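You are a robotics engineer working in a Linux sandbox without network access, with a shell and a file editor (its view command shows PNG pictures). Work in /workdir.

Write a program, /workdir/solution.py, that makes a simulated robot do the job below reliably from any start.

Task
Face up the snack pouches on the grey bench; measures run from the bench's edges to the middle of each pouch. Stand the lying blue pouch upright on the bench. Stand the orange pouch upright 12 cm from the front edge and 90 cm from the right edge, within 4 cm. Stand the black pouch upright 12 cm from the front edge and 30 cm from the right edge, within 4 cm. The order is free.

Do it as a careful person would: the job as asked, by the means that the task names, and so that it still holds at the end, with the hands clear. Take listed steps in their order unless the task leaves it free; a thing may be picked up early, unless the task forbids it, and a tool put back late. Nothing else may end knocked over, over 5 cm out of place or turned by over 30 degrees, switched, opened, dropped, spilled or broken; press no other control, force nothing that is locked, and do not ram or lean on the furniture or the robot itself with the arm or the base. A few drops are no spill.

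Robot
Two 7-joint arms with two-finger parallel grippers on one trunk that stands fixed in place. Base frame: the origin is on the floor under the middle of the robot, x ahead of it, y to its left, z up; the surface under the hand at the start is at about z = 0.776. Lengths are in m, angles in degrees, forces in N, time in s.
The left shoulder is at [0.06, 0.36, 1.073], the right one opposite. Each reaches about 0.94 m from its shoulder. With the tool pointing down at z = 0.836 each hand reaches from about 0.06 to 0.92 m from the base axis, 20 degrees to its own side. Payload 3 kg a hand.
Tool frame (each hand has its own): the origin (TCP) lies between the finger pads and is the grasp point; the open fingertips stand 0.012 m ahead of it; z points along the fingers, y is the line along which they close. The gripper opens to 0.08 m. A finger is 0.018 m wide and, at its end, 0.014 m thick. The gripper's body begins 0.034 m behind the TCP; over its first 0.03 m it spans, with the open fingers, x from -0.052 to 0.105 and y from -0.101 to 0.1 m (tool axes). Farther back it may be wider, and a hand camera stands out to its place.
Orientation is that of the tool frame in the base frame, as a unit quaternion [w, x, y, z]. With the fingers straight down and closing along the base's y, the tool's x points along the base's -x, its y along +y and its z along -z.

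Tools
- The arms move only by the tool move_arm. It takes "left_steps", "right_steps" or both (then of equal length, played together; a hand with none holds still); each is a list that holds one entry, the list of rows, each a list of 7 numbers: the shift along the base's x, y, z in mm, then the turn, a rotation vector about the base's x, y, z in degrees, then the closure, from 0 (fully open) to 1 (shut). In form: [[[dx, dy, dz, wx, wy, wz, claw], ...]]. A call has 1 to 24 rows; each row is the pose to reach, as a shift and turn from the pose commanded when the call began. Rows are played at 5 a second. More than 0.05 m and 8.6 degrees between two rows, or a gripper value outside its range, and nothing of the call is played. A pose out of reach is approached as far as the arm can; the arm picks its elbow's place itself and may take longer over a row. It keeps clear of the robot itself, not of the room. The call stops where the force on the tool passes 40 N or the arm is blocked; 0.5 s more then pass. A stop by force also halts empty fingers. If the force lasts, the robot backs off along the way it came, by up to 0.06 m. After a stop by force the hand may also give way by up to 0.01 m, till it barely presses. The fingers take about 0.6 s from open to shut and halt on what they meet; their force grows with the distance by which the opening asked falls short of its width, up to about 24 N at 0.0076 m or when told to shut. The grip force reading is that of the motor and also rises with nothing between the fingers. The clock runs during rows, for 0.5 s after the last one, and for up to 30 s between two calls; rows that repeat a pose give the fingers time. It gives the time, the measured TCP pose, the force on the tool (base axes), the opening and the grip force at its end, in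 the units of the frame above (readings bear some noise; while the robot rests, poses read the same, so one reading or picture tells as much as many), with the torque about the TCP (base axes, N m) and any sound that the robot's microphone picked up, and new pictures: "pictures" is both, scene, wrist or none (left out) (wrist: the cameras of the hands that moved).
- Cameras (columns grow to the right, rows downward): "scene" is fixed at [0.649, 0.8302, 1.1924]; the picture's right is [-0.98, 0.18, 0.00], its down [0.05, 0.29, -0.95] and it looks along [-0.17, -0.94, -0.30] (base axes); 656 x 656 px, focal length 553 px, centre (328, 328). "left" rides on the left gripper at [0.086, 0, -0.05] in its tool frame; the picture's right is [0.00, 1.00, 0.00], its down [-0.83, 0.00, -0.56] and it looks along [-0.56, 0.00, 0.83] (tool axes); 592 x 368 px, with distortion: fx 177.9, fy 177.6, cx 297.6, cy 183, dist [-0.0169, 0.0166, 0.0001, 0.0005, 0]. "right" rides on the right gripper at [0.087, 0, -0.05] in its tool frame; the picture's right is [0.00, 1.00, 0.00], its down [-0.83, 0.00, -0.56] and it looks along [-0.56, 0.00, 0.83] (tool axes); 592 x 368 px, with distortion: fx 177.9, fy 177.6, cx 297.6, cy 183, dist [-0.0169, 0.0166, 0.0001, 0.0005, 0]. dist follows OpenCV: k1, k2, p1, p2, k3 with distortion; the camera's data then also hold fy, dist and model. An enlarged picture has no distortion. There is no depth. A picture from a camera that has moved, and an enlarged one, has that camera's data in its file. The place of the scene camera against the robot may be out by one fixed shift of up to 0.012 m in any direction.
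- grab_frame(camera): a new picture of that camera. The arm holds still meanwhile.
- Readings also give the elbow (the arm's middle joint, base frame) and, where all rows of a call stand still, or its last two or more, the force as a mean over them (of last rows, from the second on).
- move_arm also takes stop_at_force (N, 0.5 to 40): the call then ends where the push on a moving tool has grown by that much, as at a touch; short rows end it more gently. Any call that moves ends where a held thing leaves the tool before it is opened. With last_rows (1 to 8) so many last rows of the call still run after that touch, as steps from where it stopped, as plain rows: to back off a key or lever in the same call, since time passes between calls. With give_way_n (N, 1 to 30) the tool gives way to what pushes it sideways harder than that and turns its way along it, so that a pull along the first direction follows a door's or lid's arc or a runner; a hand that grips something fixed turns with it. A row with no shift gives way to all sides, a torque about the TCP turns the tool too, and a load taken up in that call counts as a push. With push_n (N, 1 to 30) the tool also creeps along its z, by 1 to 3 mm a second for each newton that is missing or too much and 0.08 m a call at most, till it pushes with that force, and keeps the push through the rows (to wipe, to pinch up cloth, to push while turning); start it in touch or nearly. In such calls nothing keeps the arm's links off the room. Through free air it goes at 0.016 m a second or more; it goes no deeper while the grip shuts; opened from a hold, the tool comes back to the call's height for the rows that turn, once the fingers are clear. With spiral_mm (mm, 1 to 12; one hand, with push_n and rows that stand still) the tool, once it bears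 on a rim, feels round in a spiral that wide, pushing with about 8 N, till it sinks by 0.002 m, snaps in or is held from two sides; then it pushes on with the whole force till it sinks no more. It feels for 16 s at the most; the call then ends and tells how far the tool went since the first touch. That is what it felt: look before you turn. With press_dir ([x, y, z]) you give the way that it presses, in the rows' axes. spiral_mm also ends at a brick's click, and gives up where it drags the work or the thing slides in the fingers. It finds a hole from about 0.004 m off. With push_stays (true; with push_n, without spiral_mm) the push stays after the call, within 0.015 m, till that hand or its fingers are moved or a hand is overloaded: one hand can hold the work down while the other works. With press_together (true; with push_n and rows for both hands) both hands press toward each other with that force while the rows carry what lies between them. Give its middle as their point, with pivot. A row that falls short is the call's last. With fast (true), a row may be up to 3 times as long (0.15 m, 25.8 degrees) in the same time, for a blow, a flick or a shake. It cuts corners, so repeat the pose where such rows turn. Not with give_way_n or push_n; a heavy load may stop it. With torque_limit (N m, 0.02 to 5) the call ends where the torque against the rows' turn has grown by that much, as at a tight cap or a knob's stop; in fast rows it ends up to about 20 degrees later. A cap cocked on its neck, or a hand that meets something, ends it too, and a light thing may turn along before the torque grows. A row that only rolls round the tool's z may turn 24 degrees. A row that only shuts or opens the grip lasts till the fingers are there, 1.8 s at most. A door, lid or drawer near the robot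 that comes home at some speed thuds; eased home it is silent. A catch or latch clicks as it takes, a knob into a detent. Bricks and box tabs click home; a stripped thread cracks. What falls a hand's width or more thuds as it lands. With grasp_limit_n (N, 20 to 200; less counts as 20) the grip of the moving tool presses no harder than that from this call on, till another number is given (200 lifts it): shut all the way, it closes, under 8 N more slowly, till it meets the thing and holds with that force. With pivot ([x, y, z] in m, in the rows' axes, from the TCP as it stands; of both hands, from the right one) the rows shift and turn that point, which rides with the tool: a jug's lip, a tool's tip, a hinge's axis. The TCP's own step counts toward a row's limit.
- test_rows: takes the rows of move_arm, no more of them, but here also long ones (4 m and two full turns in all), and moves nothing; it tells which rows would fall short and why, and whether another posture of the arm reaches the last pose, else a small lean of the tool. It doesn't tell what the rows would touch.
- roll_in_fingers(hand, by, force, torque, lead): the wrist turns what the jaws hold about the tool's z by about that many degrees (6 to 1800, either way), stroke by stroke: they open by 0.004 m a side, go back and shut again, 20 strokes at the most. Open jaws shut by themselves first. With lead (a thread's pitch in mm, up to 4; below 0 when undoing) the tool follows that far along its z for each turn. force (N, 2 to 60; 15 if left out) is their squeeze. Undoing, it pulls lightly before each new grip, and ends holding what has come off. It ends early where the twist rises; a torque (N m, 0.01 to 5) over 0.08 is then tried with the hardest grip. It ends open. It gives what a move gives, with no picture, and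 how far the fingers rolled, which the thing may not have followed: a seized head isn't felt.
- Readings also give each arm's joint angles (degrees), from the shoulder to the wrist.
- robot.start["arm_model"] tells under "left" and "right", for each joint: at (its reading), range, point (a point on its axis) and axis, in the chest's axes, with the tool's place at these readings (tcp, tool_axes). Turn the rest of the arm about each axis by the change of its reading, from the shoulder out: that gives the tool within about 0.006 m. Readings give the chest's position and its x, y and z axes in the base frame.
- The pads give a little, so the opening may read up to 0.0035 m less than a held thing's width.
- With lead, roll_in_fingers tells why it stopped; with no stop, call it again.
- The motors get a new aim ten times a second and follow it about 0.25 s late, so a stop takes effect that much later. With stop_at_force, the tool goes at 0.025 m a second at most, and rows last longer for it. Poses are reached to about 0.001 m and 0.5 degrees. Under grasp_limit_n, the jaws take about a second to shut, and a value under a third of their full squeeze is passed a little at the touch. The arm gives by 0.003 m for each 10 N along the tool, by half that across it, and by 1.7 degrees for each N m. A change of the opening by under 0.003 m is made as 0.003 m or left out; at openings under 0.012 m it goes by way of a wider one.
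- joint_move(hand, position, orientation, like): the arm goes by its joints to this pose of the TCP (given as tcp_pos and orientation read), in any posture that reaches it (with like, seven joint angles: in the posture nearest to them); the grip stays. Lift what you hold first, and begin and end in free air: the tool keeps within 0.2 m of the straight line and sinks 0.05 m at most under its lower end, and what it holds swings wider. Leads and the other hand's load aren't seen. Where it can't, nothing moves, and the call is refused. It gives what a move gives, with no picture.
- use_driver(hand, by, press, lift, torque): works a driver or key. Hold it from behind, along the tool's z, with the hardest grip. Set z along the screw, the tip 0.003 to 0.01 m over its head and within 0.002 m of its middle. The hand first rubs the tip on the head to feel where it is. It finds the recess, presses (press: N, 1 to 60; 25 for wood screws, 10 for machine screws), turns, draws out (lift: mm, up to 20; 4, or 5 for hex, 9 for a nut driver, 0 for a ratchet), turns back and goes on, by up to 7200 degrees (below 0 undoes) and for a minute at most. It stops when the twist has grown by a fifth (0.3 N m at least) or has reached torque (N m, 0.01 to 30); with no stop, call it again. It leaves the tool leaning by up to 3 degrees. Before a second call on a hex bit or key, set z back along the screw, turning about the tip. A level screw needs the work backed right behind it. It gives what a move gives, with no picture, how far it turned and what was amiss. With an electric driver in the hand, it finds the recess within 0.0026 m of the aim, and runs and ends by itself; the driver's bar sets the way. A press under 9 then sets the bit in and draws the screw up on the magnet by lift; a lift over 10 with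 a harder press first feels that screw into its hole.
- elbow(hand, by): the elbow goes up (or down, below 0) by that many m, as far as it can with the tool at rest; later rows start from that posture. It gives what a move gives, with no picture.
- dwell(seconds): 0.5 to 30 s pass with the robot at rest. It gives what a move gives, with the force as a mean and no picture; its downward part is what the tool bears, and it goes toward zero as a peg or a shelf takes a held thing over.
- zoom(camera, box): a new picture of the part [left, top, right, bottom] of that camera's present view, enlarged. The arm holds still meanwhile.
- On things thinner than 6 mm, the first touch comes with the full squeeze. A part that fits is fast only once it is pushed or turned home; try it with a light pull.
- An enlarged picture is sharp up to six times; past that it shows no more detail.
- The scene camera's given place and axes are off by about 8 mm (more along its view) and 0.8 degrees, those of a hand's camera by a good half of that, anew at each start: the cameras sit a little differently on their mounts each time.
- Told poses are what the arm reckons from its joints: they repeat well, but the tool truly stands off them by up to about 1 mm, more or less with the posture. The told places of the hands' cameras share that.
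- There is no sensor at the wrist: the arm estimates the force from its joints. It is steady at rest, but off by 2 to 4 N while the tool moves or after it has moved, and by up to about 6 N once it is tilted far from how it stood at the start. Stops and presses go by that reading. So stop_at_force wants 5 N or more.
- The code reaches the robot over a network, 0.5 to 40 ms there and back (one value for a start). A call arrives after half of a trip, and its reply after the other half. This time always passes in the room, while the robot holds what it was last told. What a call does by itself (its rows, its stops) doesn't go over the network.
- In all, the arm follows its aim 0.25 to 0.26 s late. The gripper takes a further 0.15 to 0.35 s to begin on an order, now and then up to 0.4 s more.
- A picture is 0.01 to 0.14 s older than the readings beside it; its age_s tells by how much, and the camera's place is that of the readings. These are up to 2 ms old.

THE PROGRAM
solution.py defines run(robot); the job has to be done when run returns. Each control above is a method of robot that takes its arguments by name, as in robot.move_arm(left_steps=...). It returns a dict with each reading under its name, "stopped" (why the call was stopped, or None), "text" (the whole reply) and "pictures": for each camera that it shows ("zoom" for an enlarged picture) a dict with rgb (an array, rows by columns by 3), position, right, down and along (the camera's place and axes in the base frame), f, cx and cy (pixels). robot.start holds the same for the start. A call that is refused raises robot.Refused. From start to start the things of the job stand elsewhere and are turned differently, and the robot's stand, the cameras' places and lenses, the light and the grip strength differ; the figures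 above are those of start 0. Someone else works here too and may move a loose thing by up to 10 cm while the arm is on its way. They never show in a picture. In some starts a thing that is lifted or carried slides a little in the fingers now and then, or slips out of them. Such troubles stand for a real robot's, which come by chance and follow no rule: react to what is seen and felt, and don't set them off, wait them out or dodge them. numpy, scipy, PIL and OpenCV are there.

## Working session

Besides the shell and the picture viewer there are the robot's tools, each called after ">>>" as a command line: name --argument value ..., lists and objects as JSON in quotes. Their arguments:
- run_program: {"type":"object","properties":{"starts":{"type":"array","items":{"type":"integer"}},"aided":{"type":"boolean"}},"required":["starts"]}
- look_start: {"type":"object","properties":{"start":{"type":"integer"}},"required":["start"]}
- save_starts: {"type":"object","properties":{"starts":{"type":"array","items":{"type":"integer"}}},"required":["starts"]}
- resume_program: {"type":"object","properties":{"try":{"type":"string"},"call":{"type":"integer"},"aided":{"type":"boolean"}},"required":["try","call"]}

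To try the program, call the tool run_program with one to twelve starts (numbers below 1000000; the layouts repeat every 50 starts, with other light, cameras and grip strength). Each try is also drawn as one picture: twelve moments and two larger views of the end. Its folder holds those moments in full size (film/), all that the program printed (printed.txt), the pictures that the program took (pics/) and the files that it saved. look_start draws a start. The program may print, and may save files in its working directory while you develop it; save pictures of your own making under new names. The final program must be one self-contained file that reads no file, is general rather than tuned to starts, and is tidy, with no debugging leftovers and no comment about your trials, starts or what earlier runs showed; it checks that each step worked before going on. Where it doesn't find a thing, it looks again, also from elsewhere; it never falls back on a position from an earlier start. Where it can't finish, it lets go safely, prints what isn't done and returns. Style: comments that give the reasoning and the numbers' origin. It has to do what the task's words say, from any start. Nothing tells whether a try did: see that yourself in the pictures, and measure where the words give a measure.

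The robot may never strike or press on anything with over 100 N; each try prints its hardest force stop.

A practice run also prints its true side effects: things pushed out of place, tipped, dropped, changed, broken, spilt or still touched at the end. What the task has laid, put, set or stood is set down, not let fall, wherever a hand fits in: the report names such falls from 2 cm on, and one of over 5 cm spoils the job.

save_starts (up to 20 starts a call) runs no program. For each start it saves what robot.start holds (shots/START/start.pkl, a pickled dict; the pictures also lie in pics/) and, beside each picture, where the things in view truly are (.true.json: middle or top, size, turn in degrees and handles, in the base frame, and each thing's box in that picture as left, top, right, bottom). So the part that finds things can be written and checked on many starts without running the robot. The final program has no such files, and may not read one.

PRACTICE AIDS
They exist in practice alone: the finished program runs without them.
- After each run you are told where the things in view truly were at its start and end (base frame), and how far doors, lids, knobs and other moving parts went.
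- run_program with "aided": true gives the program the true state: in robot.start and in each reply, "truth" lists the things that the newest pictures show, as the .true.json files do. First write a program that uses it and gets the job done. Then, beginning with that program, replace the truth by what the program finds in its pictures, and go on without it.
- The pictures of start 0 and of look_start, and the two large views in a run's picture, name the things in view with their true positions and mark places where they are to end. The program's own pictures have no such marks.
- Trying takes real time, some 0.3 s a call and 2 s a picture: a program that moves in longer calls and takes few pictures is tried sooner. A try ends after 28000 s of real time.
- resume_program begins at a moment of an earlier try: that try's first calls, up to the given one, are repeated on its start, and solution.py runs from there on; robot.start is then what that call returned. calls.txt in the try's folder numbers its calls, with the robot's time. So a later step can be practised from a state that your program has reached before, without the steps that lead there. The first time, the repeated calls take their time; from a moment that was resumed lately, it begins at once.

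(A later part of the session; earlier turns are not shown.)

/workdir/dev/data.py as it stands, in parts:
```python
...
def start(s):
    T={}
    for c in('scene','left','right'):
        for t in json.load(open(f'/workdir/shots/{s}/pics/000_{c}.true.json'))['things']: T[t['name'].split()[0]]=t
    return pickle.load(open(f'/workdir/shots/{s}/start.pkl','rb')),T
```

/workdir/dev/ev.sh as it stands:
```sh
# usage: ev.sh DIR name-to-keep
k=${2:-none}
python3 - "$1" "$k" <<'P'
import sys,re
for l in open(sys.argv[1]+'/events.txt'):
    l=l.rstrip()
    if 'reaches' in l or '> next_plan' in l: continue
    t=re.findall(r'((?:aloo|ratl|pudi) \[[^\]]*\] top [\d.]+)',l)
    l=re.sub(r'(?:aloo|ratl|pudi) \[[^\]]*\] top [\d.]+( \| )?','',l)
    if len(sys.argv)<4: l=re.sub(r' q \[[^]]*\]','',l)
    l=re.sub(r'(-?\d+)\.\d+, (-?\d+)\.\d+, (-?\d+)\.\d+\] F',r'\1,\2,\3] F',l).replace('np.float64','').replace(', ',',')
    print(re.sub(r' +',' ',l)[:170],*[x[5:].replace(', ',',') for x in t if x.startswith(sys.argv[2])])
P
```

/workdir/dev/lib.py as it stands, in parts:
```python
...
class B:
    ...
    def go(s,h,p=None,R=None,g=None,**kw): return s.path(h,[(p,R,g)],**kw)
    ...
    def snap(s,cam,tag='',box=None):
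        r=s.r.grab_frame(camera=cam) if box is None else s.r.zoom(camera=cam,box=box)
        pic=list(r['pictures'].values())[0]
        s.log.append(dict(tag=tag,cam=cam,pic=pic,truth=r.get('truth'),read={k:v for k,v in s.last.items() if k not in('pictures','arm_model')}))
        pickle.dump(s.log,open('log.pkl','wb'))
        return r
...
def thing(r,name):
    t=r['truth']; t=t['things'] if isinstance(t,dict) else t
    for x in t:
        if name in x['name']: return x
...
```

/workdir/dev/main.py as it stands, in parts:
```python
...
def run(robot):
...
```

```bash
cd /workdir; cat > dev/arc.py <<'P'
import sys,re,subprocess
for d in sys.argv[1:]:
    L=subprocess.run(['bash','/workdir/dev/ev.sh',d,'aloo'],capture_output=True,text=True).stdout.splitlines()
    print('==',d); on=False; blue=False; buf=[]; prev=''
    for l in L:
        if '> stand_up' in l: blue=True
        if '> carry' in l: blue=False
        if blue and '> pinch' in l: on=True; buf=[prev]
        elif on:
            if '> survey' in l:
                on=False
                i=[k for k,x in enumerate(buf) if '> set_down' in x]; j=[k for k,x in enumerate(buf) if '> let_go' in x]
                if i and j: buf=buf[:i[0]]+[buf[j[0]-1]]+[x for x in buf[j[0]:] if '< watch' not in x and 'look' not in x and '> ' not in x][1:]
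                for x in buf: print('  ',re.sub(r'F \[[^,]*,[^,]*,','Fz ',x)[:150])
            else: buf.append(l)
        prev=l
P
python3 dev/arc.py runs/018_start{1,4,15,16}
```

```text
== runs/018_start1
    76.3 r [0.428,0.038,0.788,88,-54,-0] Fz -1.1] w 0.056 0.1  [0.536,0.032,0.799] top 0.848
    81.9 r [0.428,0.038,0.788,88,-55,-0] Fz 0.5] w 0.0021 10.4  [0.534,0.034,0.801] top 0.848
    82.7 r [0.427,0.038,0.789,88,-54,-0] Fz 0.6] w 0.0018 9.2  [0.534,0.033,0.8] top 0.848
    83.8 r [0.428,0.038,0.788,88,-54,0] Fz -2.2] w 0.0238 0.0  [0.533,0.034,0.8] top 0.848
    85.0 r [0.427,0.038,0.788,88,-54,0] Fz -2.6] w 0.0 26.2  [0.534,0.034,0.801] top 0.848
    89.5 r [0.714,0.031,1.04,88,-9,-0] Fz -0.3] w 0.0 26.5  [0.711,0.028,0.917] top 1.06
    90.9 r [0.716,0.032,1.082,88,-9,-0] Fz -2.4] w 0.0 26.6  [0.703,0.028,0.917] top 1.061
    99.9 r [0.715,0.032,1.022,88,-10,0] Fz 1.1] w 0.0 26.7  [0.693,0.029,0.916] top 1.057
    102.8 r [0.715,0.032,1.023,88,-9,0] Fz -1.0] w 0.08 0.0  [0.68,0.029,0.914] top 1.049
    104.5 r [0.686,0.031,1.021,88,-10,-0] Fz 0.4] w 0.08 0.1  [0.648,0.03,0.912] top 1.039
    106.5 r [0.686,0.031,1.089,88,-10,-0] Fz -1.2] w 0.08 0.1  [0.505,0.034,0.799] top 0.848
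    198.4 r [0.426,0.033,0.788,90,-54,0] Fz 0.7] w 0.056 0.1  [0.536,0.03,0.799] top 0.848
    200.8 r [0.427,0.033,0.789,90,-55,0] Fz 3.4] w 0.0018 30.2  [0.524,0.032,0.801] top 0.848
    205.3 r [0.713,0.035,1.039,90,-9,-0] Fz -2.8] w 0.001 28.9  [0.708,0.039,0.92] top 1.072
    206.7 r [0.715,0.033,1.081,89,-10,0] Fz -4.7] w 0.0008 26.3  [0.714,0.04,0.952] top 1.105
    212.0 r [0.715,0.034,1.046,89,-9,0] Fz -1.7] w 0.0013 28.6  [0.72,0.032,0.919] top 1.068
    214.7 r [0.715,0.033,1.045,89,-10,0] Fz -0.4] w 0.08 0.1  [0.716,0.037,0.916] top 1.059
    216.2 r [0.699,0.034,1.046,89,-10,0] Fz -1.5] w 0.08 0.0  [0.716,0.037,0.916] top 1.058
    217.8 r [0.698,0.034,1.092,89,-9,0] Fz -2.0] w 0.08 0.1  [0.716,0.037,0.916] top 1.058
== runs/018_start4
    84.3 r [0.33,0.048,0.788,93,-54,0] Fz 1.1] w 0.056 0.1  [0.441,0.059,0.799] top 0.848
    89.9 r [0.33,0.049,0.789,93,-55,0] Fz 3.8] w 0.0035 4.0  [0.439,0.059,0.801] top 0.848
    90.6 r [0.33,0.049,0.789,93,-55,0] Fz 3.7] w 0.0034 3.5  [0.439,0.059,0.801] top 0.848
    91.7 r [0.33,0.049,0.788,93,-55,0] Fz 1.6] w 0.0245 0.1  [0.439,0.059,0.801] top 0.848
    92.8 r [0.33,0.049,0.788,93,-55,0] Fz 1.2] w 0.0 23.3  [0.439,0.059,0.802] top 0.848
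    97.3 r [0.617,0.062,1.04,93,-9,-0] Fz 0.4] w 0.0 23.0  [0.617,0.075,0.917] top 1.057
    98.7 r [0.617,0.063,1.082,93,-9,0] Fz -0.7] w 0.0 22.9  [0.605,0.075,0.917] top 1.059
    107.4 r [0.617,0.062,1.022,93,-9,0] Fz -0.6] w 0.0 22.4  [0.598,0.074,0.916] top 1.056
    110.0 r [0.617,0.062,1.022,92,-9,0] Fz -0.7] w 0.0798 0.1  [0.583,0.073,0.913] top 1.049
    111.9 r [0.592,0.048,1.022,93,-9,0] Fz 0.0] w 0.0798 0.1  [0.534,0.07,0.908] top 1.024
    113.8 r [0.591,0.047,1.089,93,-9,0] Fz -1.4] w 0.0798 0.1  [0.411,0.055,0.799] top 0.848
    290.1 r [0.328,0.05,0.788,91,-55,-0] Fz -1.2] w 0.0555 0.1  [0.44,0.059,0.799] top 0.848
    292.0 r [0.327,0.051,0.788,91,-55,-0] Fz 1.6] w 0.0016 24.2  [0.438,0.059,0.801] top 0.848
    296.6 r [0.615,0.059,1.04,91,-9,0] Fz 2.1] w 0.0016 23.4  [0.613,0.063,0.916] top 1.064
    297.9 r [0.615,0.058,1.083,91,-10,-0] Fz -4.6] w 0.0016 23.2  [0.619,0.05,0.94] top 1.089
    302.2 r [0.615,0.058,1.053,91,-10,-0] Fz -1.0] w 0.0016 23.6  [0.616,0.051,0.918] top 1.064
    305.1 r [0.616,0.057,1.052,91,-10,-0] Fz -0.3] w 0.08 0.0  [0.609,0.049,0.917] top 1.058
    306.8 r [0.595,0.057,1.053,91,-10,-0] Fz -0.3] w 0.08 0.0  [0.606,0.049,0.916] top 1.057
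    308.3 r [0.595,0.057,1.098,91,-9,-0] Fz 1.3] w 0.08 0.1  [0.606,0.049,0.916] top 1.057
== runs/018_start15
    90.1 r [0.373,0.011,0.788,84,-54,0] Fz -1.9] w 0.0561 0.2  [0.481,0.008,0.799] top 0.848
    91.8 r [0.373,0.012,0.788,84,-55,-0] Fz 3.2] w 0.0019 23.4  [0.478,0.008,0.801] top 0.848
    96.3 r [0.657,-0.017,1.04,84,-9,0] Fz 0.6] w 0.0009 20.1  [0.648,-0.009,0.916] top 1.06
    97.7 r [0.66,-0.017,1.08,84,-9,0] Fz -3.8] w 0.0009 20.3  [0.664,-0.014,0.933] top 1.087
    101.5 r [0.659,-0.017,1.056,84,-9,0] Fz -0.2] w 0.001 19.9  [0.659,-0.022,0.918] top 1.063
    104.3 r [0.659,-0.017,1.055,84,-9,0] Fz 0.9] w 0.0796 0.1  [0.634,-0.021,0.914] top 1.051
    106.1 r [0.629,-0.016,1.056,84,-9,0] Fz 1.0] w 0.0796 0.0  [0.59,-0.021,0.909] top 1.029
    107.6 r [0.629,-0.017,1.101,84,-9,0] Fz -1.7] w 0.0796 0.0  [0.461,-0.018,0.799] top 0.848
    110.7 r [0.619,-0.016,1.024,84,-9,0] Fz 0.8] w 0.0796 0.0  [0.461,-0.018,0.799] top 0.848
    113.4 r [0.619,-0.016,1.1,84,-9,0] Fz -1.5] w 0.0796 0.0  [0.461,-0.018,0.799] top 0.848
    229.9 r [0.376,-0.026,0.788,97,-54,0] Fz -2.1] w 0.0555 0.0  [0.482,-0.005,0.799] top 0.848
    232.6 r [0.374,-0.026,0.788,97,-55,0] Fz 0.6] w 0.0011 30.6  [0.483,-0.005,0.801] top 0.848
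    237.1 r [0.662,0.01,1.04,96,-9,0] Fz 0.3] w 0.001 30.2  [0.654,0.015,0.917] top 1.067
    238.5 r [0.662,0.009,1.082,96,-9,0] Fz -4.5] w 0.001 30.5  [0.665,0.002,0.942] top 1.089
    243.5 r [0.661,0.008,1.047,96,-9,0] Fz 2.1] w 0.0016 32.8  [0.661,0.006,0.916] top 1.061
    246.4 r [0.661,0.008,1.047,96,-9,0] Fz 0.9] w 0.08 0.0  [0.652,0.007,0.916] top 1.057
    248.3 r [0.632,0.005,1.046,96,-9,0] Fz -1.5] w 0.08 0.0  [0.651,0.007,0.916] top 1.057
    249.8 r [0.632,0.005,1.092,96,-9,0] Fz 0.3] w 0.08 0.1  [0.651,0.007,0.916] top 1.057
== runs/018_start16
    96.8 r [0.427,0.041,0.788,88,-54,-0] Fz -0.9] w 0.056 0.0  [0.532,0.042,0.799] top 0.848
    98.9 r [0.427,0.041,0.79,88,-55,-0] Fz 2.9] w 0.0018 25.6  [0.524,0.043,0.801] top 0.848
    103.4 r [0.714,0.034,1.038,88,-9,0] Fz -2.2] w 0.0016 26.0  [0.688,0.037,0.922] top 1.069
    104.8 r [0.714,0.035,1.082,88,-9,0] Fz -5.8] w 0.0011 25.7  [0.701,0.038,0.957] top 1.108
    110.7 r [0.714,0.035,1.043,89,-9,0] Fz -2.6] w 0.0011 26.0  [0.717,0.034,0.919] top 1.07
    113.3 r [0.714,0.035,1.042,89,-9,0] Fz 0.4] w 0.0797 0.0  [0.689,0.044,0.914] top 1.051
    115.0 r [0.684,0.035,1.043,89,-9,0] Fz -1.8] w 0.0798 0.1  [0.569,0.045,0.857] top 0.913
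    116.5 r [0.684,0.035,1.089,89,-9,0] Fz -1.1] w 0.0798 0.1  [0.518,0.046,0.8] top 0.848
    212.8 r [0.43,0.051,0.788,84,-54,-0] Fz -2.0] w 0.0558 0.0  [0.542,0.043,0.799] top 0.848
    214.2 r [0.43,0.051,0.788,83,-54,-0] Fz 0.5] w 0.0019 24.8  [0.539,0.043,0.801] top 0.848
    218.7 r [0.716,0.023,1.04,84,-10,0] Fz -2.1] w 0.0019 24.7  [0.714,0.027,0.917] top 1.066
    220.1 r [0.716,0.022,1.082,84,-9,0] Fz -6.3] w 0.0018 24.5  [0.718,0.015,0.947] top 1.093
    225.2 r [0.716,0.022,1.047,84,-9,0] Fz -1.7] w 0.0017 24.1  [0.716,0.02,0.917] top 1.063
    227.9 r [0.716,0.022,1.045,84,-9,0] Fz -1.8] w 0.0798 0.0  [0.699,0.021,0.916] top 1.057
    229.8 r [0.687,0.023,1.046,84,-9,0] Fz -1.1] w 0.0798 0.0  [0.705,0.021,0.916] top 1.058
    231.3 r [0.687,0.023,1.092,84,-9,0] Fz -2.0] w 0.0798 0.0  [0.704,0.021,0.916] top 1.058
```

```bash
cd /workdir; python3 dev/arc.py runs/018_start{6,7,8,10,12,13,14} | sed 's/\] w/ w/; s/  */ /g' | cut -c1-110; grep -n "" runs/018_start15/calls.txt | sed -n 52,72p | cut -d: -f2 | tr '\n' ';'; cat dev/e9.py | head -40; sed -n 1,60p dev/lib.py
```

```text
== runs/018_start6
 224.6 r [0.376,0.04,0.788,97,-54,0] Fz 3.5 w 0.0559 0.0 [0.487,0.053,0.799] top 0.848
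 230.1 r [0.376,0.041,0.789,97,-54,0] Fz 8.9 w 0.0026 5.4 [0.484,0.05,0.801] top 0.848
 230.8 r [0.376,0.04,0.789,97,-54,0] Fz 8.3 w 0.0026 5.4 [0.484,0.05,0.801] top 0.848
 231.8 r [0.376,0.04,0.789,97,-54,0] Fz 3.5 w 0.0235 0.1 [0.484,0.051,0.801] top 0.848
 232.9 r [0.376,0.04,0.789,97,-54,0] Fz 3.4 w 0.0 20.0 [0.484,0.051,0.802] top 0.848
 237.4 r [0.662,0.076,1.039,97,-10,-0] Fz 2.9 w 0.0 20.5 [0.662,0.077,0.916] top 1.057
 238.7 r [0.662,0.076,1.082,97,-10,-0] Fz 2.7 w 0.0 20.3 [0.652,0.076,0.917] top 1.06
 248.9 r [0.662,0.075,1.023,97,-10,-0] Fz 0.4 w 0.0 20.3 [0.641,0.075,0.916] top 1.057
 251.3 r [0.662,0.075,1.022,96,-10,0] Fz 1.4 w 0.0799 0.2 [0.628,0.073,0.913] top 1.048
 253.0 r [0.636,0.062,1.022,97,-10,-0] Fz 2.5 w 0.0799 0.0 [0.572,0.066,0.906] top 1.019
 255.0 r [0.636,0.062,1.09,97,-10,-0] Fz 0.2 w 0.0799 0.1 [0.456,0.047,0.799] top 0.848
 362.6 r [0.38,0.035,0.788,85,-54,0] Fz 4.8 w 0.0559 0.1 [0.491,0.029,0.799] top 0.848
 365.1 r [0.38,0.035,0.789,85,-54,0] Fz 7.3 w 0.0017 26.0 [0.486,0.031,0.801] top 0.848
 369.6 r [0.667,0.014,1.04,85,-10,0] Fz 0.5 w 0.0019 25.6 [0.652,0.013,0.922] top 1.067
 371.0 r [0.668,0.014,1.082,85,-9,-0] Fz -2.2 w 0.0014 26.3 [0.659,0.013,0.955] top 1.103
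 375.3 r [0.667,0.014,1.053,85,-9,-0] Fz 1.7 w 0.0017 25.7 [0.668,0.021,0.918] top 1.064
 377.9 r [0.667,0.014,1.052,85,-9,-0] Fz 1.3 w 0.0799 0.0 [0.662,0.02,0.917] top 1.059
 379.6 r [0.652,0.016,1.053,85,-9,-0] Fz 1.4 w 0.0799 0.0 [0.658,0.021,0.916] top 1.057
 381.1 r [0.652,0.016,1.099,85,-9,-0] Fz 2.2 w 0.0799 0.2 [0.658,0.021,0.916] top 1.057
== runs/018_start7
 221.4 r [0.424,0.044,0.788,87,-54,0] Fz -0.3 w 0.056 0.0 [0.539,0.042,0.799] top 0.848
 223.7 r [0.424,0.044,0.788,87,-54,0] Fz 3.3 w 0.0017 33.4 [0.534,0.042,0.801] top 0.848
 228.2 r [0.711,0.029,1.04,87,-10,-0] Fz 1.3 w 0.0 21.2 [0.708,0.035,0.917] top 1.062
 229.6 r [0.712,0.03,1.082,87,-9,0] Fz -3.7 w 0.0 20.7 [0.714,0.033,0.945] top 1.093
 234.8 r [0.713,0.03,1.047,87,-9,0] Fz -0.9 w 0.0 20.0 [0.713,0.036,0.918] top 1.063
 237.2 r [0.712,0.03,1.046,87,-9,0] Fz -0.5 w 0.08 0.0 [0.705,0.035,0.916] top 1.058
 238.9 r [0.686,0.032,1.048,87,-10,0] Fz -0.6 w 0.08 0.1 [0.703,0.035,0.916] top 1.057
 240.5 r [0.686,0.032,1.091,87,-9,0] Fz -1.5 w 0.08 0.2 [0.703,0.035,0.916] top 1.057
== runs/018_start8
 78.7 r [0.324,0.057,0.789,93,-55,0] Fz -1.0 w 0.0559 0.1 [0.434,0.067,0.799] top 0.848
 80.0 r [0.323,0.057,0.789,93,-55,0] Fz 0.6 w 0.001 39.7 [0.433,0.067,0.8] top 0.848
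 84.6 r [0.611,0.071,1.04,92,-10,0] Fz -0.5 w 0.001 40.2 [0.606,0.081,0.918] top 1.064
 85.9 r [0.612,0.071,1.082,92,-10,0] Fz -5.7 w 0.001 39.9 [0.614,0.067,0.948] top 1.1
 91.6 r [0.613,0.07,1.042,92,-10,0] Fz -0.9 w 0.0012 40.3 [0.614,0.072,0.917] top 1.061
 94.0 r [0.612,0.07,1.041,92,-10,0] Fz -0.2 w 0.0799 0.1 [0.607,0.071,0.916] top 1.058
 95.8 r [0.588,0.069,1.042,92,-10,0] Fz -0.7 w 0.0799 0.1 [0.605,0.07,0.916] top 1.058
 97.3 r [0.588,0.07,1.089,92,-10,0] Fz -0.9 w 0.0799 0.1 [0.605,0.07,0.916] top 1.058
== runs/018_start10
 286.1 r [0.37,0.11,0.788,82,-54,-0] Fz -0.1 w 0.0559 0.0 [0.487,0.097,0.799] top 0.848
 291.6 r [0.37,0.11,0.788,82,-54,-0] Fz -0.1 w 0.0019 3.1 [0.488,0.096,0.801] top 0.848
 292.4 r [0.37,0.11,0.788,82,-54,-0] Fz -0.1 w 0.0019 3.3 [0.488,0.096,0.801] top 0.848
 293.3 r [0.37,0.11,0.788,82,-54,-0] Fz -0.1 w 0.0241 0.1 [0.487,0.097,0.8] top 0.848
 294.4 r [0.369,0.11,0.788,82,-54,-0] Fz -0.1 w 0.0011 32.1 [0.488,0.096,0.801] top 0.848
 298.9 r [0.656,0.074,1.04,82,-10,0] Fz 3.0 w 0.0 25.7 [0.664,0.076,0.915] top 1.062
 300.2 r [0.656,0.074,1.081,83,-10,0] Fz -3.8 w 0.0 25.0 [0.657,0.085,0.935] top 1.088
 303.9 r [0.655,0.075,1.057,83,-10,0] Fz 3.1 w 0.0011 31.7 [0.658,0.072,0.917] top 1.063
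 306.7 r [0.656,0.075,1.057,83,-10,0] Fz 1.9 w 0.0799 0.1 [0.647,0.073,0.916] top 1.056
 308.6 r [0.625,0.08,1.054,82,-10,0] Fz 1.1 w 0.0799 0.1 [0.649,0.073,0.916] top 1.057
 310.1 r [0.626,0.08,1.102,83,-10,0] Fz 1.0 w 0.0799 0.1 [0.649,0.073,0.916] top 1.057
== runs/018_start12
 161.2 r [0.324,0.084,0.788,88,-54,0] Fz 0.0 w 0.0559 0.0 [0.438,0.085,0.799] top 0.848
 163.3 r [0.324,0.085,0.789,88,-54,0] Fz 1.2 w 0.0011 41.0 [0.433,0.086,0.8] top 0.848
 167.8 r [0.612,0.076,1.04,88,-10,-0] Fz 0.8 w 0.0 31.2 [0.61,0.086,0.917] top 1.061
 169.1 r [0.612,0.077,1.081,88,-9,0] Fz -4.4 w 0.0 31.8 [0.611,0.091,0.943] top 1.091
 174.3 r [0.612,0.077,1.046,88,-9,0] Fz 0.1 w 0.0015 41.3 [0.618,0.079,0.918] top 1.068
 176.5 r [0.612,0.077,1.045,88,-9,0] Fz 1.0 w 0.0795 0.0 [0.603,0.069,0.915] top 1.056
 178.4 r [0.582,0.072,1.046,88,-10,0] Fz 0.5 w 0.0795 0.0 [0.611,0.07,0.916] top 1.058
 180.0 r [0.582,0.072,1.092,88,-9,0] Fz -1.7 w 0.0795 0.1 [0.61,0.07,0.916] top 1.058
== runs/018_start13
 78.9 r [0.375,0.04,0.789,87,-54,0] Fz -1.0 w 0.056 0.0 [0.488,0.042,0.799] top 0.848
 80.8 r [0.374,0.04,0.789,87,-55,-0] Fz 0.1 w 0.0013 35.6 [0.487,0.042,0.8] top 0.848
 85.3 r [0.664,0.026,1.04,86,-9,-0] Fz -0.7 w 0.0 21.0 [0.663,0.032,0.917] top 1.066
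 86.7 r [0.662,0.026,1.082,87,-10,-0] Fz -6.1 w 0.0 29.3 [0.663,0.022,0.944] top 1.093
 91.7 r [0.662,0.026,1.047,87,-10,-0] Fz -0.5 w 0.0 22.9 [0.659,0.003,0.919] top 1.073
 94.2 r [0.662,0.026,1.046,87,-9,-0] Fz 0.4 w 0.0797 0.0 [0.64,-0.004,0.916] top 1.057
 95.9 r [0.634,0.032,1.047,87,-10,-0] Fz -1.9 w 0.0797 0.0 [0.642,-0.005,0.916] top 1.057
 97.4 r [0.634,0.032,1.092,87,-10,-0] Fz -0.3 w 0.0797 0.0 [0.642,-0.005,0.916] top 1.057
== runs/018_start14
 84.0 r [0.37,-0.014,0.788,87,-55,0] Fz -1.5 w 0.0559 0.0 [0.48,-0.014,0.799] top 0.848
 89.5 r [0.37,-0.014,0.788,87,-54,0] Fz 0.6 w 0.0026 7.1 [0.479,-0.015,0.8] top 0.848
 90.3 r [0.37,-0.014,0.788,87,-54,0] Fz 0.4 w 0.0024 7.5 [0.479,-0.015,0.801] top 0.848
 91.2 r [0.37,-0.015,0.788,86,-54,0] Fz -1.2 w 0.0245 0.1 [0.479,-0.014,0.8] top 0.848
 92.5 r [0.37,-0.015,0.788,86,-54,0] Fz -1.8 w 0.0 22.0 [0.479,-0.014,0.802] top 0.848
 97.1 r [0.658,-0.028,1.04,87,-9,0] Fz -0.5 w 0.0 21.5 [0.659,-0.018,0.917] top 1.058
 98.4 r [0.658,-0.029,1.082,87,-10,-0] Fz -0.2 w 0.0 21.6 [0.647,-0.018,0.917] top 1.059
 107.2 r [0.659,-0.029,1.022,87,-9,-0] Fz -0.2 w 0.0 21.4 [0.64,-0.018,0.916] top 1.057
 109.7 r [0.658,-0.028,1.022,87,-9,-0] Fz 0.6 w 0.0799 0.0 [0.623,-0.017,0.913] top 1.049
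 111.3 r [0.631,-0.04,1.022,87,-10,-0] Fz -0.6 w 0.0799 0.1 [0.579,-0.015,0.909] top 1.026
 113.2 r [0.63,-0.039,1.09,87,-10,-0] Fz -1.9 w 0.0799 0.0 [0.451,-0.016,0.799] top 0.848
 363.4 r [0.369,-0.018,0.788,96,-55,0] Fz -1.4 w 0.0559 0.1 [0.48,0.003,0.799] top 0.848
 369.0 r [0.369,-0.018,0.788,97,-55,0] Fz 0.4 w 0.002 6.2 [0.479,0.002,0.8] top 0.848
 369.7 r [0.369,-0.018,0.788,97,-55,0] Fz 0.2 w 0.002 6.0 [0.479,0.002,0.8] top 0.848
 371.1 r [0.37,-0.017,0.788,97,-55,0] Fz -1.9 w 0.024 0.1 [0.478,0.002,0.8] top 0.848
 372.0 r [0.37,-0.017,0.788,97,-55,0] Fz -2.2 w 0.0 23.5 [0.478,0.002,0.801] top 0.848
 376.5 r [0.656,0.017,1.04,96,-9,0] Fz -1.1 w 0.0 23.5 [0.655,0.03,0.916] top 1.055
 377.9 r [0.655,0.018,1.082,96,-9,0] Fz -2.8 w 0.0 23.1 [0.641,0.027,0.916] top 1.058
 386.7 r [0.656,0.018,1.022,96,-9,0] Fz -1.4 w 0.0 24.0 [0.636,0.026,0.916] top 1.056
 389.2 r [0.656,0.018,1.021,96,-9,-0] Fz -1.2 w 0.0801 0.1 [0.619,0.025,0.913] top 1.049
 390.9 r [0.642,0.007,1.022,96,-10,-0] Fz -0.9 w 0.0801 0.1 [0.608,0.021,0.914] top 1.047
 392.8 r [0.642,0.008,1.089,96,-9,-0] Fz -1.5 w 0.0801 0.0 [0.631,0.026,0.915] top 1.055
52 90.1 s move_arm;53 91.8 s move_arm;54 96.3 s move_arm;55 97.7 s move_arm;56 98.5 s move_arm;57 99.3 s move_arm;58 100.0 s move_arm;59 100.7 s move_arm;60 101.5 s move_arm;61 102.6 s move_arm;62 104.3 s move_arm;63 104.3 s grab_frame;64 106.1 s move_arm;65 107.6 s move_arm;66 107.7 s grab_frame;67 110.7 s move_arm;68 110.7 s grab_frame;69 113.4 s move_arm;70 118.9 s move_arm;71 118.9 s grab_frame;72 119.1 s grab_frame;def run(robot):
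    b=B(robot); h='right'
    def rep(tag):
        l=b.last; t=thing(l,'aloo') or {}
        print(f"{tag:10s} {l['t']:.1f}",l[h+'_tcp_pos'],l[h+'_ft_force'],l[h+'_width'],t.get('centre'),t.get('top_z'))
    def z(tag): b.snap(h,tag,box=[150,190,450,368])
    rep('start'); z('shut'); P=b.p[h].copy()
    b.go(h,g=.8); rep('.8'); z('.8')
    b.go(h,g=.5); rep('.5'); z('.5')
    b.go(h,g=0); rep('0'); z('0')
    b.go(h,P+[0,0,-.02],step=.01); rep('down'); z('down')
    b.go(h,P+[-.035,0,-.02],step=.01); rep('away'); z('away')
    b.go(h,P+[-.035,0,.03],step=.01); rep('up'); z('up')
import numpy as np, cv2, pickle
from scipy.spatial.transform import Rotation as Rot
DOWN=Rot.from_quat([0,1,0,0])
def rz(a): return Rot.from_euler('z',a,degrees=True)
def ry(a): return Rot.from_euler('y',a,degrees=True)
def rx(a): return Rot.from_euler('x',a,degrees=True)
class B:
    def __init__(s,robot):
        s.r=robot; s.last=robot.start; s.p={}; s.R={}; s.g={}; s.n=0; s.log=[]
        for h in('left','right'):
            s.sync(h); s.g[h]=0. if s.last[h+'_width']>.07 else 1.
    def sync(s,h):
        q=s.last[h+'_orientation']; s.p[h]=np.array(s.last[h+'_tcp_pos']); s.R[h]=Rot.from_quat([*q[1:],q[0]])
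    def dense(s,h,way,step,turn):
        p,R,g=s.p[h],s.R[h],s.g[h]; out=[]
        for p1,R1,g1 in way:
            p1=p if p1 is None else np.array(p1,float); R1=R if R1 is None else R1; g1=g if g1 is None else g1
            v=(R1*R.inv()).as_rotvec()
            n=int(max(1,np.ceil(np.linalg.norm(p1-p)/step),np.ceil(np.degrees(np.linalg.norm(v))/turn)))
            for i in range(1,n+1): out.append((p+(p1-p)*i/n,Rot.from_rotvec(v*i/n)*R,g+(g1-g)*i/n))
            p,R,g=p1,R1,g1
        return out
    def rows(s,h,ps):
        return [[[*map(float,(p-s.p[h])*1e3),*map(float,(R*s.R[h].inv()).as_rotvec(degrees=True)),float(g)] for p,R,g in ps]]
    def path(s,h,way,step=.04,turn=8,**kw):
        ps=s.dense(h,way,step,turn)
        for i in range(0,len(ps),24):
            c=ps[i:i+24]
            s.last=s.r.move_arm(**{h+'_steps':s.rows(h,c)},**kw)
            s.p[h],s.R[h],s.g[h]=c[-1]
            e=np.linalg.norm(s.p[h]-s.last[h+'_tcp_pos'])
            if s.last['stopped'] or e>.004:
                print('STOP',h,round(e,4),s.last['stopped']); s.sync(h); return False
        return True
    def go(s,h,p=None,R=None,g=None,**kw): return s.path(h,[(p,R,g)],**kw)
    def test(s,h,way):
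        return s.r.test_rows(**{h+'_steps':s.rows(h,way)})
    def snap(s,cam,tag='',box=None):
        r=s.r.grab_frame(camera=cam) if box is None else s.r.zoom(camera=cam,box=box)
        pic=list(r['pictures'].values())[0]
        s.log.append(dict(tag=tag,cam=cam,pic=pic,truth=r.get('truth'),read={k:v for k,v in s.last.items() if k not in('pictures','arm_model')}))
        pickle.dump(s.log,open('log.pkl','wb'))
        return r
    def state(s,h,tag=''):
        l=s.last; print(tag,'t',l['t'],'p',l[h+'_tcp_pos'],'F',l[h+'_ft_force'],'M',l[h+'_moment'],'w',l[h+'_width'],l[h+'_grip_force'],'q',l[h+'_joint angles'])
def thing(r,name):
    t=r['truth']; t=t['things'] if isinstance(t,dict) else t
    for x in t:
        if name in x['name']: return x
def axes(p): return np.array([p['right'],p['down'],p['along']],float)
CAMAX=np.array([[0,1,0],[-.827,0,-.562],[-.562,0,.827]])
def zoomat(b,h,X,size,tag=''):
    R=b.R[h].as_matrix(); pos=b.p[h]+R@[.086,0,-.05]; A=CAMAX@R.T
    c=A@(np.array(X)-pos); u=178*c[0]/c[2]+297.6; v=178*c[1]/c[2]+183; r=178*size/c[2]/2
    box=[int(max(0,u-r)),int(max(0,v-r*.62)),int(min(591,u+r)),int(min(367,v+r*.62))]
    return b.snap(h,tag,box=box)
```

```bash
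cd /workdir; for f in e2 e3 e4 e5 e6 e7 e8; do echo "#### $f"; cut -c1-170 dev/$f.py | head -45; done | head -230
```

```text
#### e2
def run(robot):
    b=B(robot)
    c=np.array(thing(robot.start,'aloo')['centre'])
    top=np.array([c[0]-.147,c[1],.79])
    b.go('left',[0.45,0.33,1.25],DOWN)
    h='right'
    b.go(h,[0.40,c[1],1.1],DOWN)
    b.go(h,[0.40,c[1],0.9],DOWN); b.state(h); zoomat(b,h,top,.3,'front')
    b.go(h,[0.36,c[1],0.79],DOWN); b.state(h); b.snap(h); zoomat(b,h,top,.3,'front low')
    b.go(h,[0.34,c[1],0.80],ry(-25)*DOWN); b.state(h); b.snap(h); zoomat(b,h,top,.3,'front low')
    b.go(h,[0.40,c[1],0.9],DOWN)
    b.go(h,[c[0]-.08,c[1]-.17,0.95],rz(90)*DOWN)
    b.go(h,[c[0]-.08,c[1]-.15,0.95],rz(90)*ry(-30)*DOWN); zoomat(b,h,c,.4,'side')
    b.go(h,[c[0]-.08,c[1]-.16,0.87],rz(90)*ry(-45)*DOWN); zoomat(b,h,c,.4,'side')
    b.go(h,[c[0]-.08,c[1]-.17,0.95],rz(90)*DOWN)
    b.go(h,[top[0]+.015,c[1],0.9],DOWN,1)
    for dx in(.015,.06,.12,.2):
        b.go(h,[top[0]+dx,c[1],0.885],DOWN,1)
        b.go(h,[top[0]+dx,c[1],0.79],stop_at_force=6); b.state(h,f'probe {dx}'); r=b.snap(h,'probe'); print(thing(r,'aloo'))
        b.go(h,[top[0]+dx,c[1],0.885])
    b.snap('scene')
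#### e3
def run(robot):
    b=B(robot)
    c=np.array(thing(robot.start,'aloo')['centre'])
    E=np.array([c[0]-.143,c[1],.776])
    b.go('left',[0.45,0.40,1.25],DOWN)
    h='right'
    th=50; R=ry(-(90-th))*rz(90)*DOWN
    s,co=np.sin(np.radians(th)),np.cos(np.radians(th))
    z=np.array([co,0,-s]); y=np.array([s,0,co])
    w=0.07; g=1-w/.08
    def tcp(ahead,up,w=w):  # inner corner of lower tip 'ahead' of the edge, outer corner 'up' above bench
        return E+[ahead,0,up+.014*co]-.012*z+w/2*y
    b.go(h,[0.42,c[1]-.05,1.1],rz(90)*DOWN,g)
    b.go(h,tcp(-.02,.08),R); b.state(h); b.snap(h)
    b.go(h,tcp(-.02,.012)); b.state(h)
    b.go(h,tcp(-.02,-.01),stop_at_force=5); b.state(h,'touch'); print(b.p[h]-tcp(-.02,0)); 
    dz=(b.p[h]-tcp(-.02,0))[2]
    b.go(h,tcp(-.02,dz+.001)); b.state(h); b.snap(h,'down')
    b.go(h,tcp(.01,dz+.001),step=.01); b.state(h); r=b.snap(h,'in1'); print(thing(r,'aloo'))
    b.go(h,tcp(.03,dz+.001),step=.01); b.state(h); r=b.snap(h,'in2'); print(thing(r,'aloo'))
    b.path(h,[(tcp(.03,dz+.002,w*k),None,1-w*k/.08) for k in(.8,.6,.4,.2,0,0,0)]); b.state(h,'shut'); r=b.snap(h,'shut'); print(thing(r,'aloo'))
    b.go(h,b.p[h]+[0.01,0,.08],step=.02); b.state(h,'up'); r=b.snap(h,'up'); print(thing(r,'aloo'))
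    b.go(h,[E[0]+.09,E[1],.97],ry(-25)*rz(90)*DOWN,step=.02); b.state(h,'up'); r=b.snap(h,'up');r=b.snap('scene','up'); print(thing(r,'aloo'))
    b.go(h,[E[0]+.09,E[1],1.07],rz(90)*DOWN,step=.02); b.state(h,'up'); r=b.snap(h,'up'); r=b.snap('scene','up');print(thing(r,'aloo'))
#### e4
def run(robot):
    b=B(robot)
    c=np.array(thing(robot.start,'aloo')['centre']); xe=c[0]-.199; Z=.776
    b.go('left',[0.45,0.40,1.25],DOWN)
    h='right'; V=rz(90)*DOWN
    def rep(tag,cams=(h,)):
        b.state(h,tag)
        for k in cams: r=b.snap(k,tag)
        print('   ',thing(r,'aloo'))
    b.go(h,[c[0]+.04,c[1],1.1],V,.3)
    b.go(h,[c[0]+.04,c[1],.875])
    b.go(h,[c[0]+.04,c[1],.83],stop_at_force=6); rep('press')
    b.go(h,b.p[h]+[-.1,0,0],step=.01); rep('drag')
    b.go(h,b.p[h]+[0,0,.06]); rep('off')
    t=thing(b.last,'aloo'); top=np.mean(t['corners'][2:],0)
    th=35; R=ry(-(90-th))*V
    z=R.apply([0,0,1.])
    G=np.array([xe-.014,top[1],Z+.012])
    b.go(h,[xe-.06,top[1],.92],R,.4)
    b.go(h,G+[-.06,0,0]); rep('pre')
    b.go(h,G,step=.015); rep('in')
    b.path(h,[(None,None,1),(None,None,1)]); rep('shut')
    piv=np.array([top[0]+.283,top[1],Z]); L=.257
    way=[]
    for a in range(5,91,5):
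        r=np.radians(a); off=.037*min(1,a/45)
        p=piv+L*np.array([-np.cos(r),0,np.sin(r)])+off*np.array([np.sin(r),0,np.cos(r)])+[0,0,.012*(1-a/90)]
        way.append((p,ry(-(90-max(th,a)))*V,None))
    b.path(h,way[:6],step=.02); rep('30',('scene',))
    b.path(h,way[6:12],step=.02); rep('60',('scene',))
    b.path(h,way[12:],step=.02); rep('90',('scene',))
    b.go(h,b.p[h]+[0,0,.02]); rep('lift',('scene',h))
    b.go(h,[xe+.12,top[1],b.p[h][2]],step=.015); b.path(h,[(None,None,None)]*4); rep('carried',('scene',))
    for i in range(5):
        b.go(h,b.p[h]+[0,0,-.005]); b.state(h,'down'); print('   ',thing(b.last,'aloo'))
    b.go(h,g=.4); rep('open',('scene',))
    b.go(h,b.p[h]+[0,0,.08]); robot.dwell(seconds=2); rep('clear',(h,'scene'))
#### e5
def run(robot):
    b=B(robot); Z=.776
    T={}
    def upd(r):
        for t in r['truth']: T[t['name'].split()[0]]=t
    upd(robot.start)
    c=np.array(T['aloo']['centre']); xe=c[0]-.199; ye=c[1]-.57
    def rep(tag,name,h,cams):
        b.state(h,tag)
        for k in cams: upd(b.snap(k,tag))
        print('   ',T[name])
    home={'left':[xe+.03,ye+.9,1.28],'right':[xe+.03,ye+.28,1.28]}
    for h in home: b.go(h,home[h],DOWN)
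    rep('survey','aloo','right',('left','right'))
    for name,h,o,gy,sg in(('ratlami','left','right',.9,-1),('pudina','right','left',.3,1)):
        t=T[name]; c=np.array(t['centre']); turn=(-90-t['yaw']+180)%360-180
        best=None
        for lean in(0,8,16,24):
          for fin in(90*sg,-90*sg):
            for tn in(turn,turn-360*np.sign(turn)):
                a=fin-tn
                if not -110<a*sg<205 or best: continue
                Rg=ry(-lean)*rz(a)*DOWN; P=np.array([c[0],c[1],1.037])
                way=[(np.array(home[h]),rz(a/2)*DOWN,0),(P+[0,0,.07],Rg,0),(P,Rg,0)]
                r=b.test(h,way); print(lean,a,r['text'])
                if 'every' in r['text']: best=(a,fin,Rg)
        a,fin,Rg=best
        b.path(h,[(np.array(home[h]),rz(a/2)*DOWN,0),(P+[-.08,0,.13],Rg,0),(P+[0,0,.07],Rg,0)]); rep('pre',name,h,(h,o))
        if np.linalg.norm(np.array(T[name]['centre'])[:2]-P[:2])>.01:
            print('MOVED'); P[:2]=T[name]['centre'][:2]; b.go(h,P+[0,0,.07])
        b.go(h,P,step=.02); rep('around',name,h,(h,))
        b.path(h,[(None,None,1)]*2); b.state(h,'shut')
        b.go(h,P+[0,0,.025],step=.0125); rep('lift',name,h,(h,o))
        G=np.array([xe+.12,ye+gy,1.037]); mid=(P+G)/2+[0,0,.025]
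        b.path(h,[(mid,rz(a)*DOWN,None),(mid*.5+G*.5+[0,0,.0125],rz((a+fin)/2)*DOWN,None),(G+[0,0,.025],rz(fin)*DOWN,None)]+[(None,None,None)]*5,step=.015); rep('carried'
        b.go(h,G,step=.005); rep('down',name,h,(h,o))
        b.go(h,g=.5); b.go(h,g=0);  rep('open',name,h,(h,))
        b.go(h,G+[0,0,.08],step=.02); rep('clear',name,h,(h,o))
        b.go(h,home[h],DOWN)
    h='right'; V=rz(90)*DOWN; name='aloo'; o='left'
    c=np.array(T[name]['centre'])
    b.go(h,[c[0]-.03,c[1],1.15],V,.3)
    b.go(h,[c[0]+.04,c[1],.90]); rep('above',name,h,(h,o))
    c=np.array(T[name]['centre'])
    b.go(h,[c[0]+.04,c[1],.875])
#### e6
def run(robot):
    b=B(robot); Z=.776
    b.go('left',[0.45,0.33,1.25],DOWN); b.go('right',[0.45,-0.33,1.25],DOWN)
    for h,name,sg in(('left','ratlami',-1),('right','pudina',1)):
        t=thing(b.snap(h),name); c=np.array(t['centre'])
        a=(t['yaw']+180+90)%180-90
        R=rz(a)*DOWN; u=R.apply([1.,0,0])
        b.go(h,[c[0],c[1],1.12],R); b.snap(h)
        for depth,off in((.010,0),(.016,0),(.022,0),(.028,0),(.022,.008),(.022,-.008),(.016,.012)):
            t=thing(b.last,name); c=np.array(t['centre'])
            P=np.array([c[0],c[1],1.059-depth])+off*u
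            b.go(h,P,g=.3,step=.02); t0=b.last['t']
            b.go(h,g=1); l=b.last
            s=f"{name} d {depth} off {off} shut {l['t']-t0:.1f}s w {l[h+'_width']} f {l[h+'_grip_force']} Fz {l[h+'_ft_force'][2]} |"
            for z in(P[2]+.012,1.065,1.09,1.09,1.09):
                b.path(h,[([P[0],P[1],z],None,None)]+[(None,None,None)]*(1 if z<1.09 else 6),step=.01); l=b.last; t=thing(l,name)
                s+=f" ({(t.get('top_z',0)-l[h+'_tcp_pos'][2])*1e3:.0f},{(l[h+'_tcp_pos'][2]-t['centre'][2])*1e3:.0f} w{l[h+'_width']*1e3:.1f} F{l[h+'_ft_force'][2]})"
            if off==0: b.snap(h,f'{depth}')
            b.path(h,[([P[0],P[1],1.045],None,None)]+[(None,None,None)]*2,step=.006); l=b.last
            s+=f" down F{l[h+'_ft_force'][2]}"
            b.go(h,g=.3); b.go(h,[P[0],P[1],1.09],step=.02); t=thing(b.last,name)
            print(s,np.round((np.array(t['centre'])-c)*1e3),t.get('top_z'))
        b.go(h,[0.45,-sg*0.33,1.25],DOWN)
#### e7
def run(robot):
    b=B(robot); Z=.776
    b.go('left',[0.45,0.33,1.25],DOWN); b.go('right',[0.45,-0.33,1.25],DOWN)
    xe=thing(robot.start,'aloo')['centre'][0]-.199
    for h,name,sg in(('left','ratlami',-1),('right','pudina',1)):
        t=thing(b.snap(h),name); c=np.array(t['centre'])
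        a=(t['yaw']+180+90)%180-90
        R=rz(a)*DOWN
        b.go(h,[c[0],c[1],1.12],R); b.snap(h)
        for k,(depth,lim) in enumerate(((.030,200),(.036,200),(.044,200),(.036,200),(.030,20),(.036,20),(.044,20),(.030,200))):
            t=thing(b.last,name); c=np.array(t['centre'])
            P=np.array([c[0],c[1],1.059-depth])
            b.go(h,[c[0],c[1],1.09],g=.3)
            b.go(h,P,g=.3,step=.02); t0=b.last['t']
            b.go(h,g=1,grasp_limit_n=lim); l=b.last
            s=f"{name} d {depth} lim {lim} shut {l['t']-t0:.1f}s w {l[h+'_width']} f {l[h+'_grip_force']} Fz {l[h+'_ft_force'][2]} |"
            if k in(1,2): b.snap(h,f'{depth} shut')
            G=np.array([xe+(.15 if k%2==0 else .3),c[1],1.085])
            for way in([([P[0],P[1],1.085],None,None)],[(G,None,None)],[(None,None,None)]*8):
                b.path(h,way,step=.015); l=b.last; t=thing(l,name)
                s+=f" ({(t.get('top_z',0)-l[h+'_tcp_pos'][2])*1e3:.0f},{(l[h+'_tcp_pos'][2]-t['centre'][2])*1e3:.0f} w{l[h+'_width']*1e3:.1f} f{l[h+'_grip_force']:.0f} F{
            b.path(h,[([G[0],G[1],1.04],None,None)],step=.01); l=b.last
            s+=f" down F{l[h+'_ft_force'][2]}"
            b.go(h,g=.3); b.go(h,[G[0],G[1],1.09],step=.02); t=thing(b.last,name)
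            print(s,np.round((np.array(t['centre'])-G)*1e3)[:2],t.get('top_z'))
        b.go(h,[0.45,-sg*0.33,1.25],DOWN)
    b.snap('left');b.snap('right');b.snap('scene')
#### e8
def run(robot):
    b=B(robot)
    home={'left':[.40,.25,1.33],'right':[.40,-.25,1.33]}; HR=ry(-8)*DOWN
    for h in home: b.path(h,[([*b.p[h][:2],1.2],None,None),(home[h],HR,None)]); b.state(h)
    T={}
    for h in home:
        for t in b.snap(h,'survey')['truth']: T[t['name'].split()[0]]=t
    for name,h,sg in(('ratlami','left',-1),('pudina','right',1)):
        t=T[name]; c=np.array(t['centre']); turn=(-90-t['yaw']+180)%360-180
        best=None
        for lean in(0,8,16,24):
          for fin in(90*sg,-90*sg):
            for tn in(turn,turn-360*np.sign(turn)):
                a=fin-tn
                if not -110<a*sg<205 or best: continue
                Rg=ry(-lean)*rz(a)*DOWN; P=np.array([c[0],c[1],1.12])
                way=[(np.array([.5,c[1]*.8,1.25]),rz(a/2)*DOWN,0),(P,Rg,0)]
                if 'every' in b.test(h,way)['text']: best=(a,way); print(name,lean,a)
        if best:
            b.path(h,best[1]); b.state(h); b.snap(h,name); b.path(h,[best[1][0],(home[h],HR,None)])
    c=np.array(T['aloo']['centre']); h='right'
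    b.path(h,[([c[0]-.05,c[1],1.15],rz(90)*DOWN,None),([c[0],c[1],.97],None,None)]); b.state(h); b.snap(h,'aloo'); b.snap('left','aloo')
```

```bash
cd /workdir; cat > dev/e11.py <<'P'
def run(robot):
    b=B(robot); h='right'
    def rep(tag):
        l=b.last; t=thing(l,'aloo') or {}
        print(f"{tag:10s} {l['t']:.1f}",l[h+'_tcp_pos'],l[h+'_ft_force'],l[h+'_width'],t.get('centre'),t.get('top_z'))
    sc=robot.start['pictures'].get('scene')
    def z(tag):
        b.snap(h,tag,box=[150,150,450,368]); b.snap('scene',tag,box=[200,250,480,530])
    rep('start'); z('shut'); P=b.p[h].copy()
    b.go(h,g=.8); rep('.8'); z('.8')
    b.go(h,g=0); rep('0'); z('0')
    b.go(h,P+[0.02,0,0],step=.01); rep('back'); z('back')
    b.go(h,P+[0.02,0,.045],step=.01); rep('up'); z('up')
    b.last=robot.dwell(seconds=2); rep('wait')
P
cat dev/lib.py dev/e11.py > solution.py; bash dev/ev.sh runs/018_start16 aloo | sed -n '/^ 103.4/,/^ 116.5/p' | cut -c1-130; grep "11[01]\.[0-9] s" runs/018_start16/calls.txt; cat dev/show.py
```

```text
 103.4 r [0.714,0.034,1.038,88,-9,0] F [-2.3,-0.3,-2.2] w 0.0016 26.0  [0.688,0.037,0.922] top 1.069
 104.8 r [0.714,0.035,1.082,88,-9,0] F [-1.9,-1.0,-5.8] w 0.0011 25.7  [0.701,0.038,0.957] top 1.108
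 104.8 > set_down
 105.5 r [0.715,0.035,1.078,88,-10,0] F [-1.5,-0.5,-3.7] w 0.0015 26.1  [0.713,0.04,0.949] top 1.103
 106.2 r [0.714,0.035,1.073,88,-9,0] F [-0.9,0.6,-5.2] w 0.0014 26.1  [0.719,0.041,0.945] top 1.099
 107.0 r [0.714,0.035,1.067,88,-10,0] F [-0.4,-0.2,-5.3] w 0.0015 25.4  [0.722,0.04,0.941] top 1.093
 107.7 r [0.716,0.035,1.062,88,-9,0] F [-1.2,0.0,-5.3] w 0.0015 25.5  [0.722,0.037,0.934] top 1.086
 108.4 r [0.714,0.035,1.058,89,-9,0] F [-0.2,-0.5,-5.4] w 0.0015 25.8  [0.717,0.039,0.928] top 1.082
 109.2 r [0.714,0.036,1.054,89,-10,-0] F [-1.2,-0.3,-5.8] w 0.0011 26.0  [0.718,0.034,0.923] top 1.075
 109.9 r [0.715,0.035,1.047,89,-10,0] F [-1.5,-0.6,-3.2] w 0.0013 25.6  [0.718,0.035,0.92] top 1.071
 110.7 r [0.714,0.035,1.043,89,-9,0] F [-0.2,0.5,-2.6] w 0.0011 26.0  [0.717,0.034,0.919] top 1.07
 110.7 > let_go
 111.8 r [0.714,0.035,1.042,89,-9,0] F [0.2,-0.3,0.4] w 0.0161 0.0  [0.704,0.045,0.915] top 1.058
 113.3 r [0.714,0.035,1.042,89,-9,0] F [0.1,-0.1,0.4] w 0.0797 0.0  [0.689,0.044,0.914] top 1.051
 113.3 > watch
 113.3 look 17 left  [0.69,0.044,0.914] top 1.051
 113.3 < watch blue standing [0.688,0.039] -180 b 0.024 fit 0.12 sc 0.009
 115.0 r [0.684,0.035,1.043,89,-9,0] F [-2.0,0.1,-1.8] w 0.0798 0.1  [0.569,0.045,0.857] top 0.913
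 116.5 r [0.684,0.035,1.089,89,-9,0] F [-0.8,-0.6,-1.1] w 0.0798 0.1  [0.518,0.046,0.8] top 0.848
69 110.7 s move_arm
70 111.8 s move_arm
import sys,pickle,cv2,numpy as np
def sheet(ims,n=3,w=592):
    ims=[cv2.resize(i,(w,int(i.shape[0]*w/i.shape[1])),interpolation=cv2.INTER_AREA if i.shape[1]>w else cv2.INTER_CUBIC) for i in ims]
    rows=[]
    for k in range(0,len(ims),n):
        r=ims[k:k+n]; h=max(i.shape[0] for i in r)
        r=[np.pad(i,((0,h-i.shape[0]),(0,0),(0,0))) for i in r]+[np.zeros((h,w,3),np.uint8)]*(n-len(r))
        rows.append(np.hstack(r))
    return np.vstack(rows)
if __name__=='__main__':
    L=pickle.load(open(sys.argv[1]+'/log.pkl','rb'))
    n=int(sys.argv[2]) if len(sys.argv)>2 else 3
    idx=eval(sys.argv[3]) if len(sys.argv)>3 else range(len(L))
    w=int(sys.argv[4]) if len(sys.argv)>4 else 592
    ims=[]
    for i in idx:
        l=L[i]; im=l['pic']['rgb'][...,::-1]
        if l['pic']['down'][2]>0: im=im[::-1,::-1]
        im=im.copy(); cv2.putText(im,f"{i} {l['tag']}",(4,16),0,.5,(0,255,255),1); ims.append(im)
    cv2.imwrite('dev/v.png',sheet(ims,n,w))
```

>>> resume_program --try "018_start15" --call 60 --aided true

```text
start 15: the program ran to its end; ended at 110 s after 15 calls; force stops 0; side effects: none; picture: runs/019_start15/film.png
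truly, at the start (base frame, m): aloo sev pouch middle [0.599, 0.03, 0.814], turned -90.0 degrees; ratlami sev pouch middle [0.779, 0.302, 0.917], turned -158.0 degrees; pudina mix pouch middle [0.765, -0.23, 0.917], turned 86.0 degrees; vanilla round pack middle [0.52, 0.6, 0.798], turned -90.0 degrees; lid middle [0.725, 0.515, 0.835], turned -88.0 degrees; food box middle [0.725, 0.515, 0.806], turned -88.0 degrees
truly, at the end (base frame, m): aloo sev pouch middle [0.65, -0.022, 0.916]; filling bench top [0.8, 0.31, 0.776], turned -90.0 degrees; ratlami sev pouch middle [0.516, 0.358, 0.917]; pudina mix pouch middle [0.765, -0.23, 0.917], turned 86.0 degrees
truly, parts that move: scanner clear key slides from 0 (shut) to 3 (open) mm: -0 at the start, -0 to -0 on the way, -0 at the end; label printer switch slides from 0 (shut) to 12 (open) mm: 12 at the start, 12 to 12 on the way, 12 at the end; label printer lid turns from 0 (shut) to 105 (open) degrees: -0 at the start, -0 to -0 on the way, -0 at the end
start      101.5 [0.659, -0.017, 1.0562] [0.3, 1.8, -0.2] 0.001 [0.659, -0.022, 0.918] 1.063
.8         102.7 [0.6592, -0.0172, 1.055] [1.3, 0.7, 1.3] 0.0159 [0.647, -0.022, 0.916] 1.057
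0          104.6 [0.6593, -0.0171, 1.0549] [1.3, 0.6, 1.3] 0.0796 [0.634, -0.021, 0.914] 1.051
back       106.0 [0.6792, -0.0168, 1.055] [1.1, -1.0, 0.7] 0.0795 [0.644, -0.022, 0.915] 1.055
up         107.7 [0.6788, -0.0167, 1.1002] [2.2, 0.8, -1.7] 0.0796 [0.652, -0.022, 0.916] 1.058
wait       110.4 [0.6788, -0.0167, 1.1002] [2.1, 0.6, -1.7] 0.0796 [0.65, -0.022, 0.916] 1.057
```

```bash
cd /workdir; python3 dev/show.py runs/019_start15 5 "[0,2,4,6,8,1,3,5,7,9]" 380
```

```text
(no output)
```

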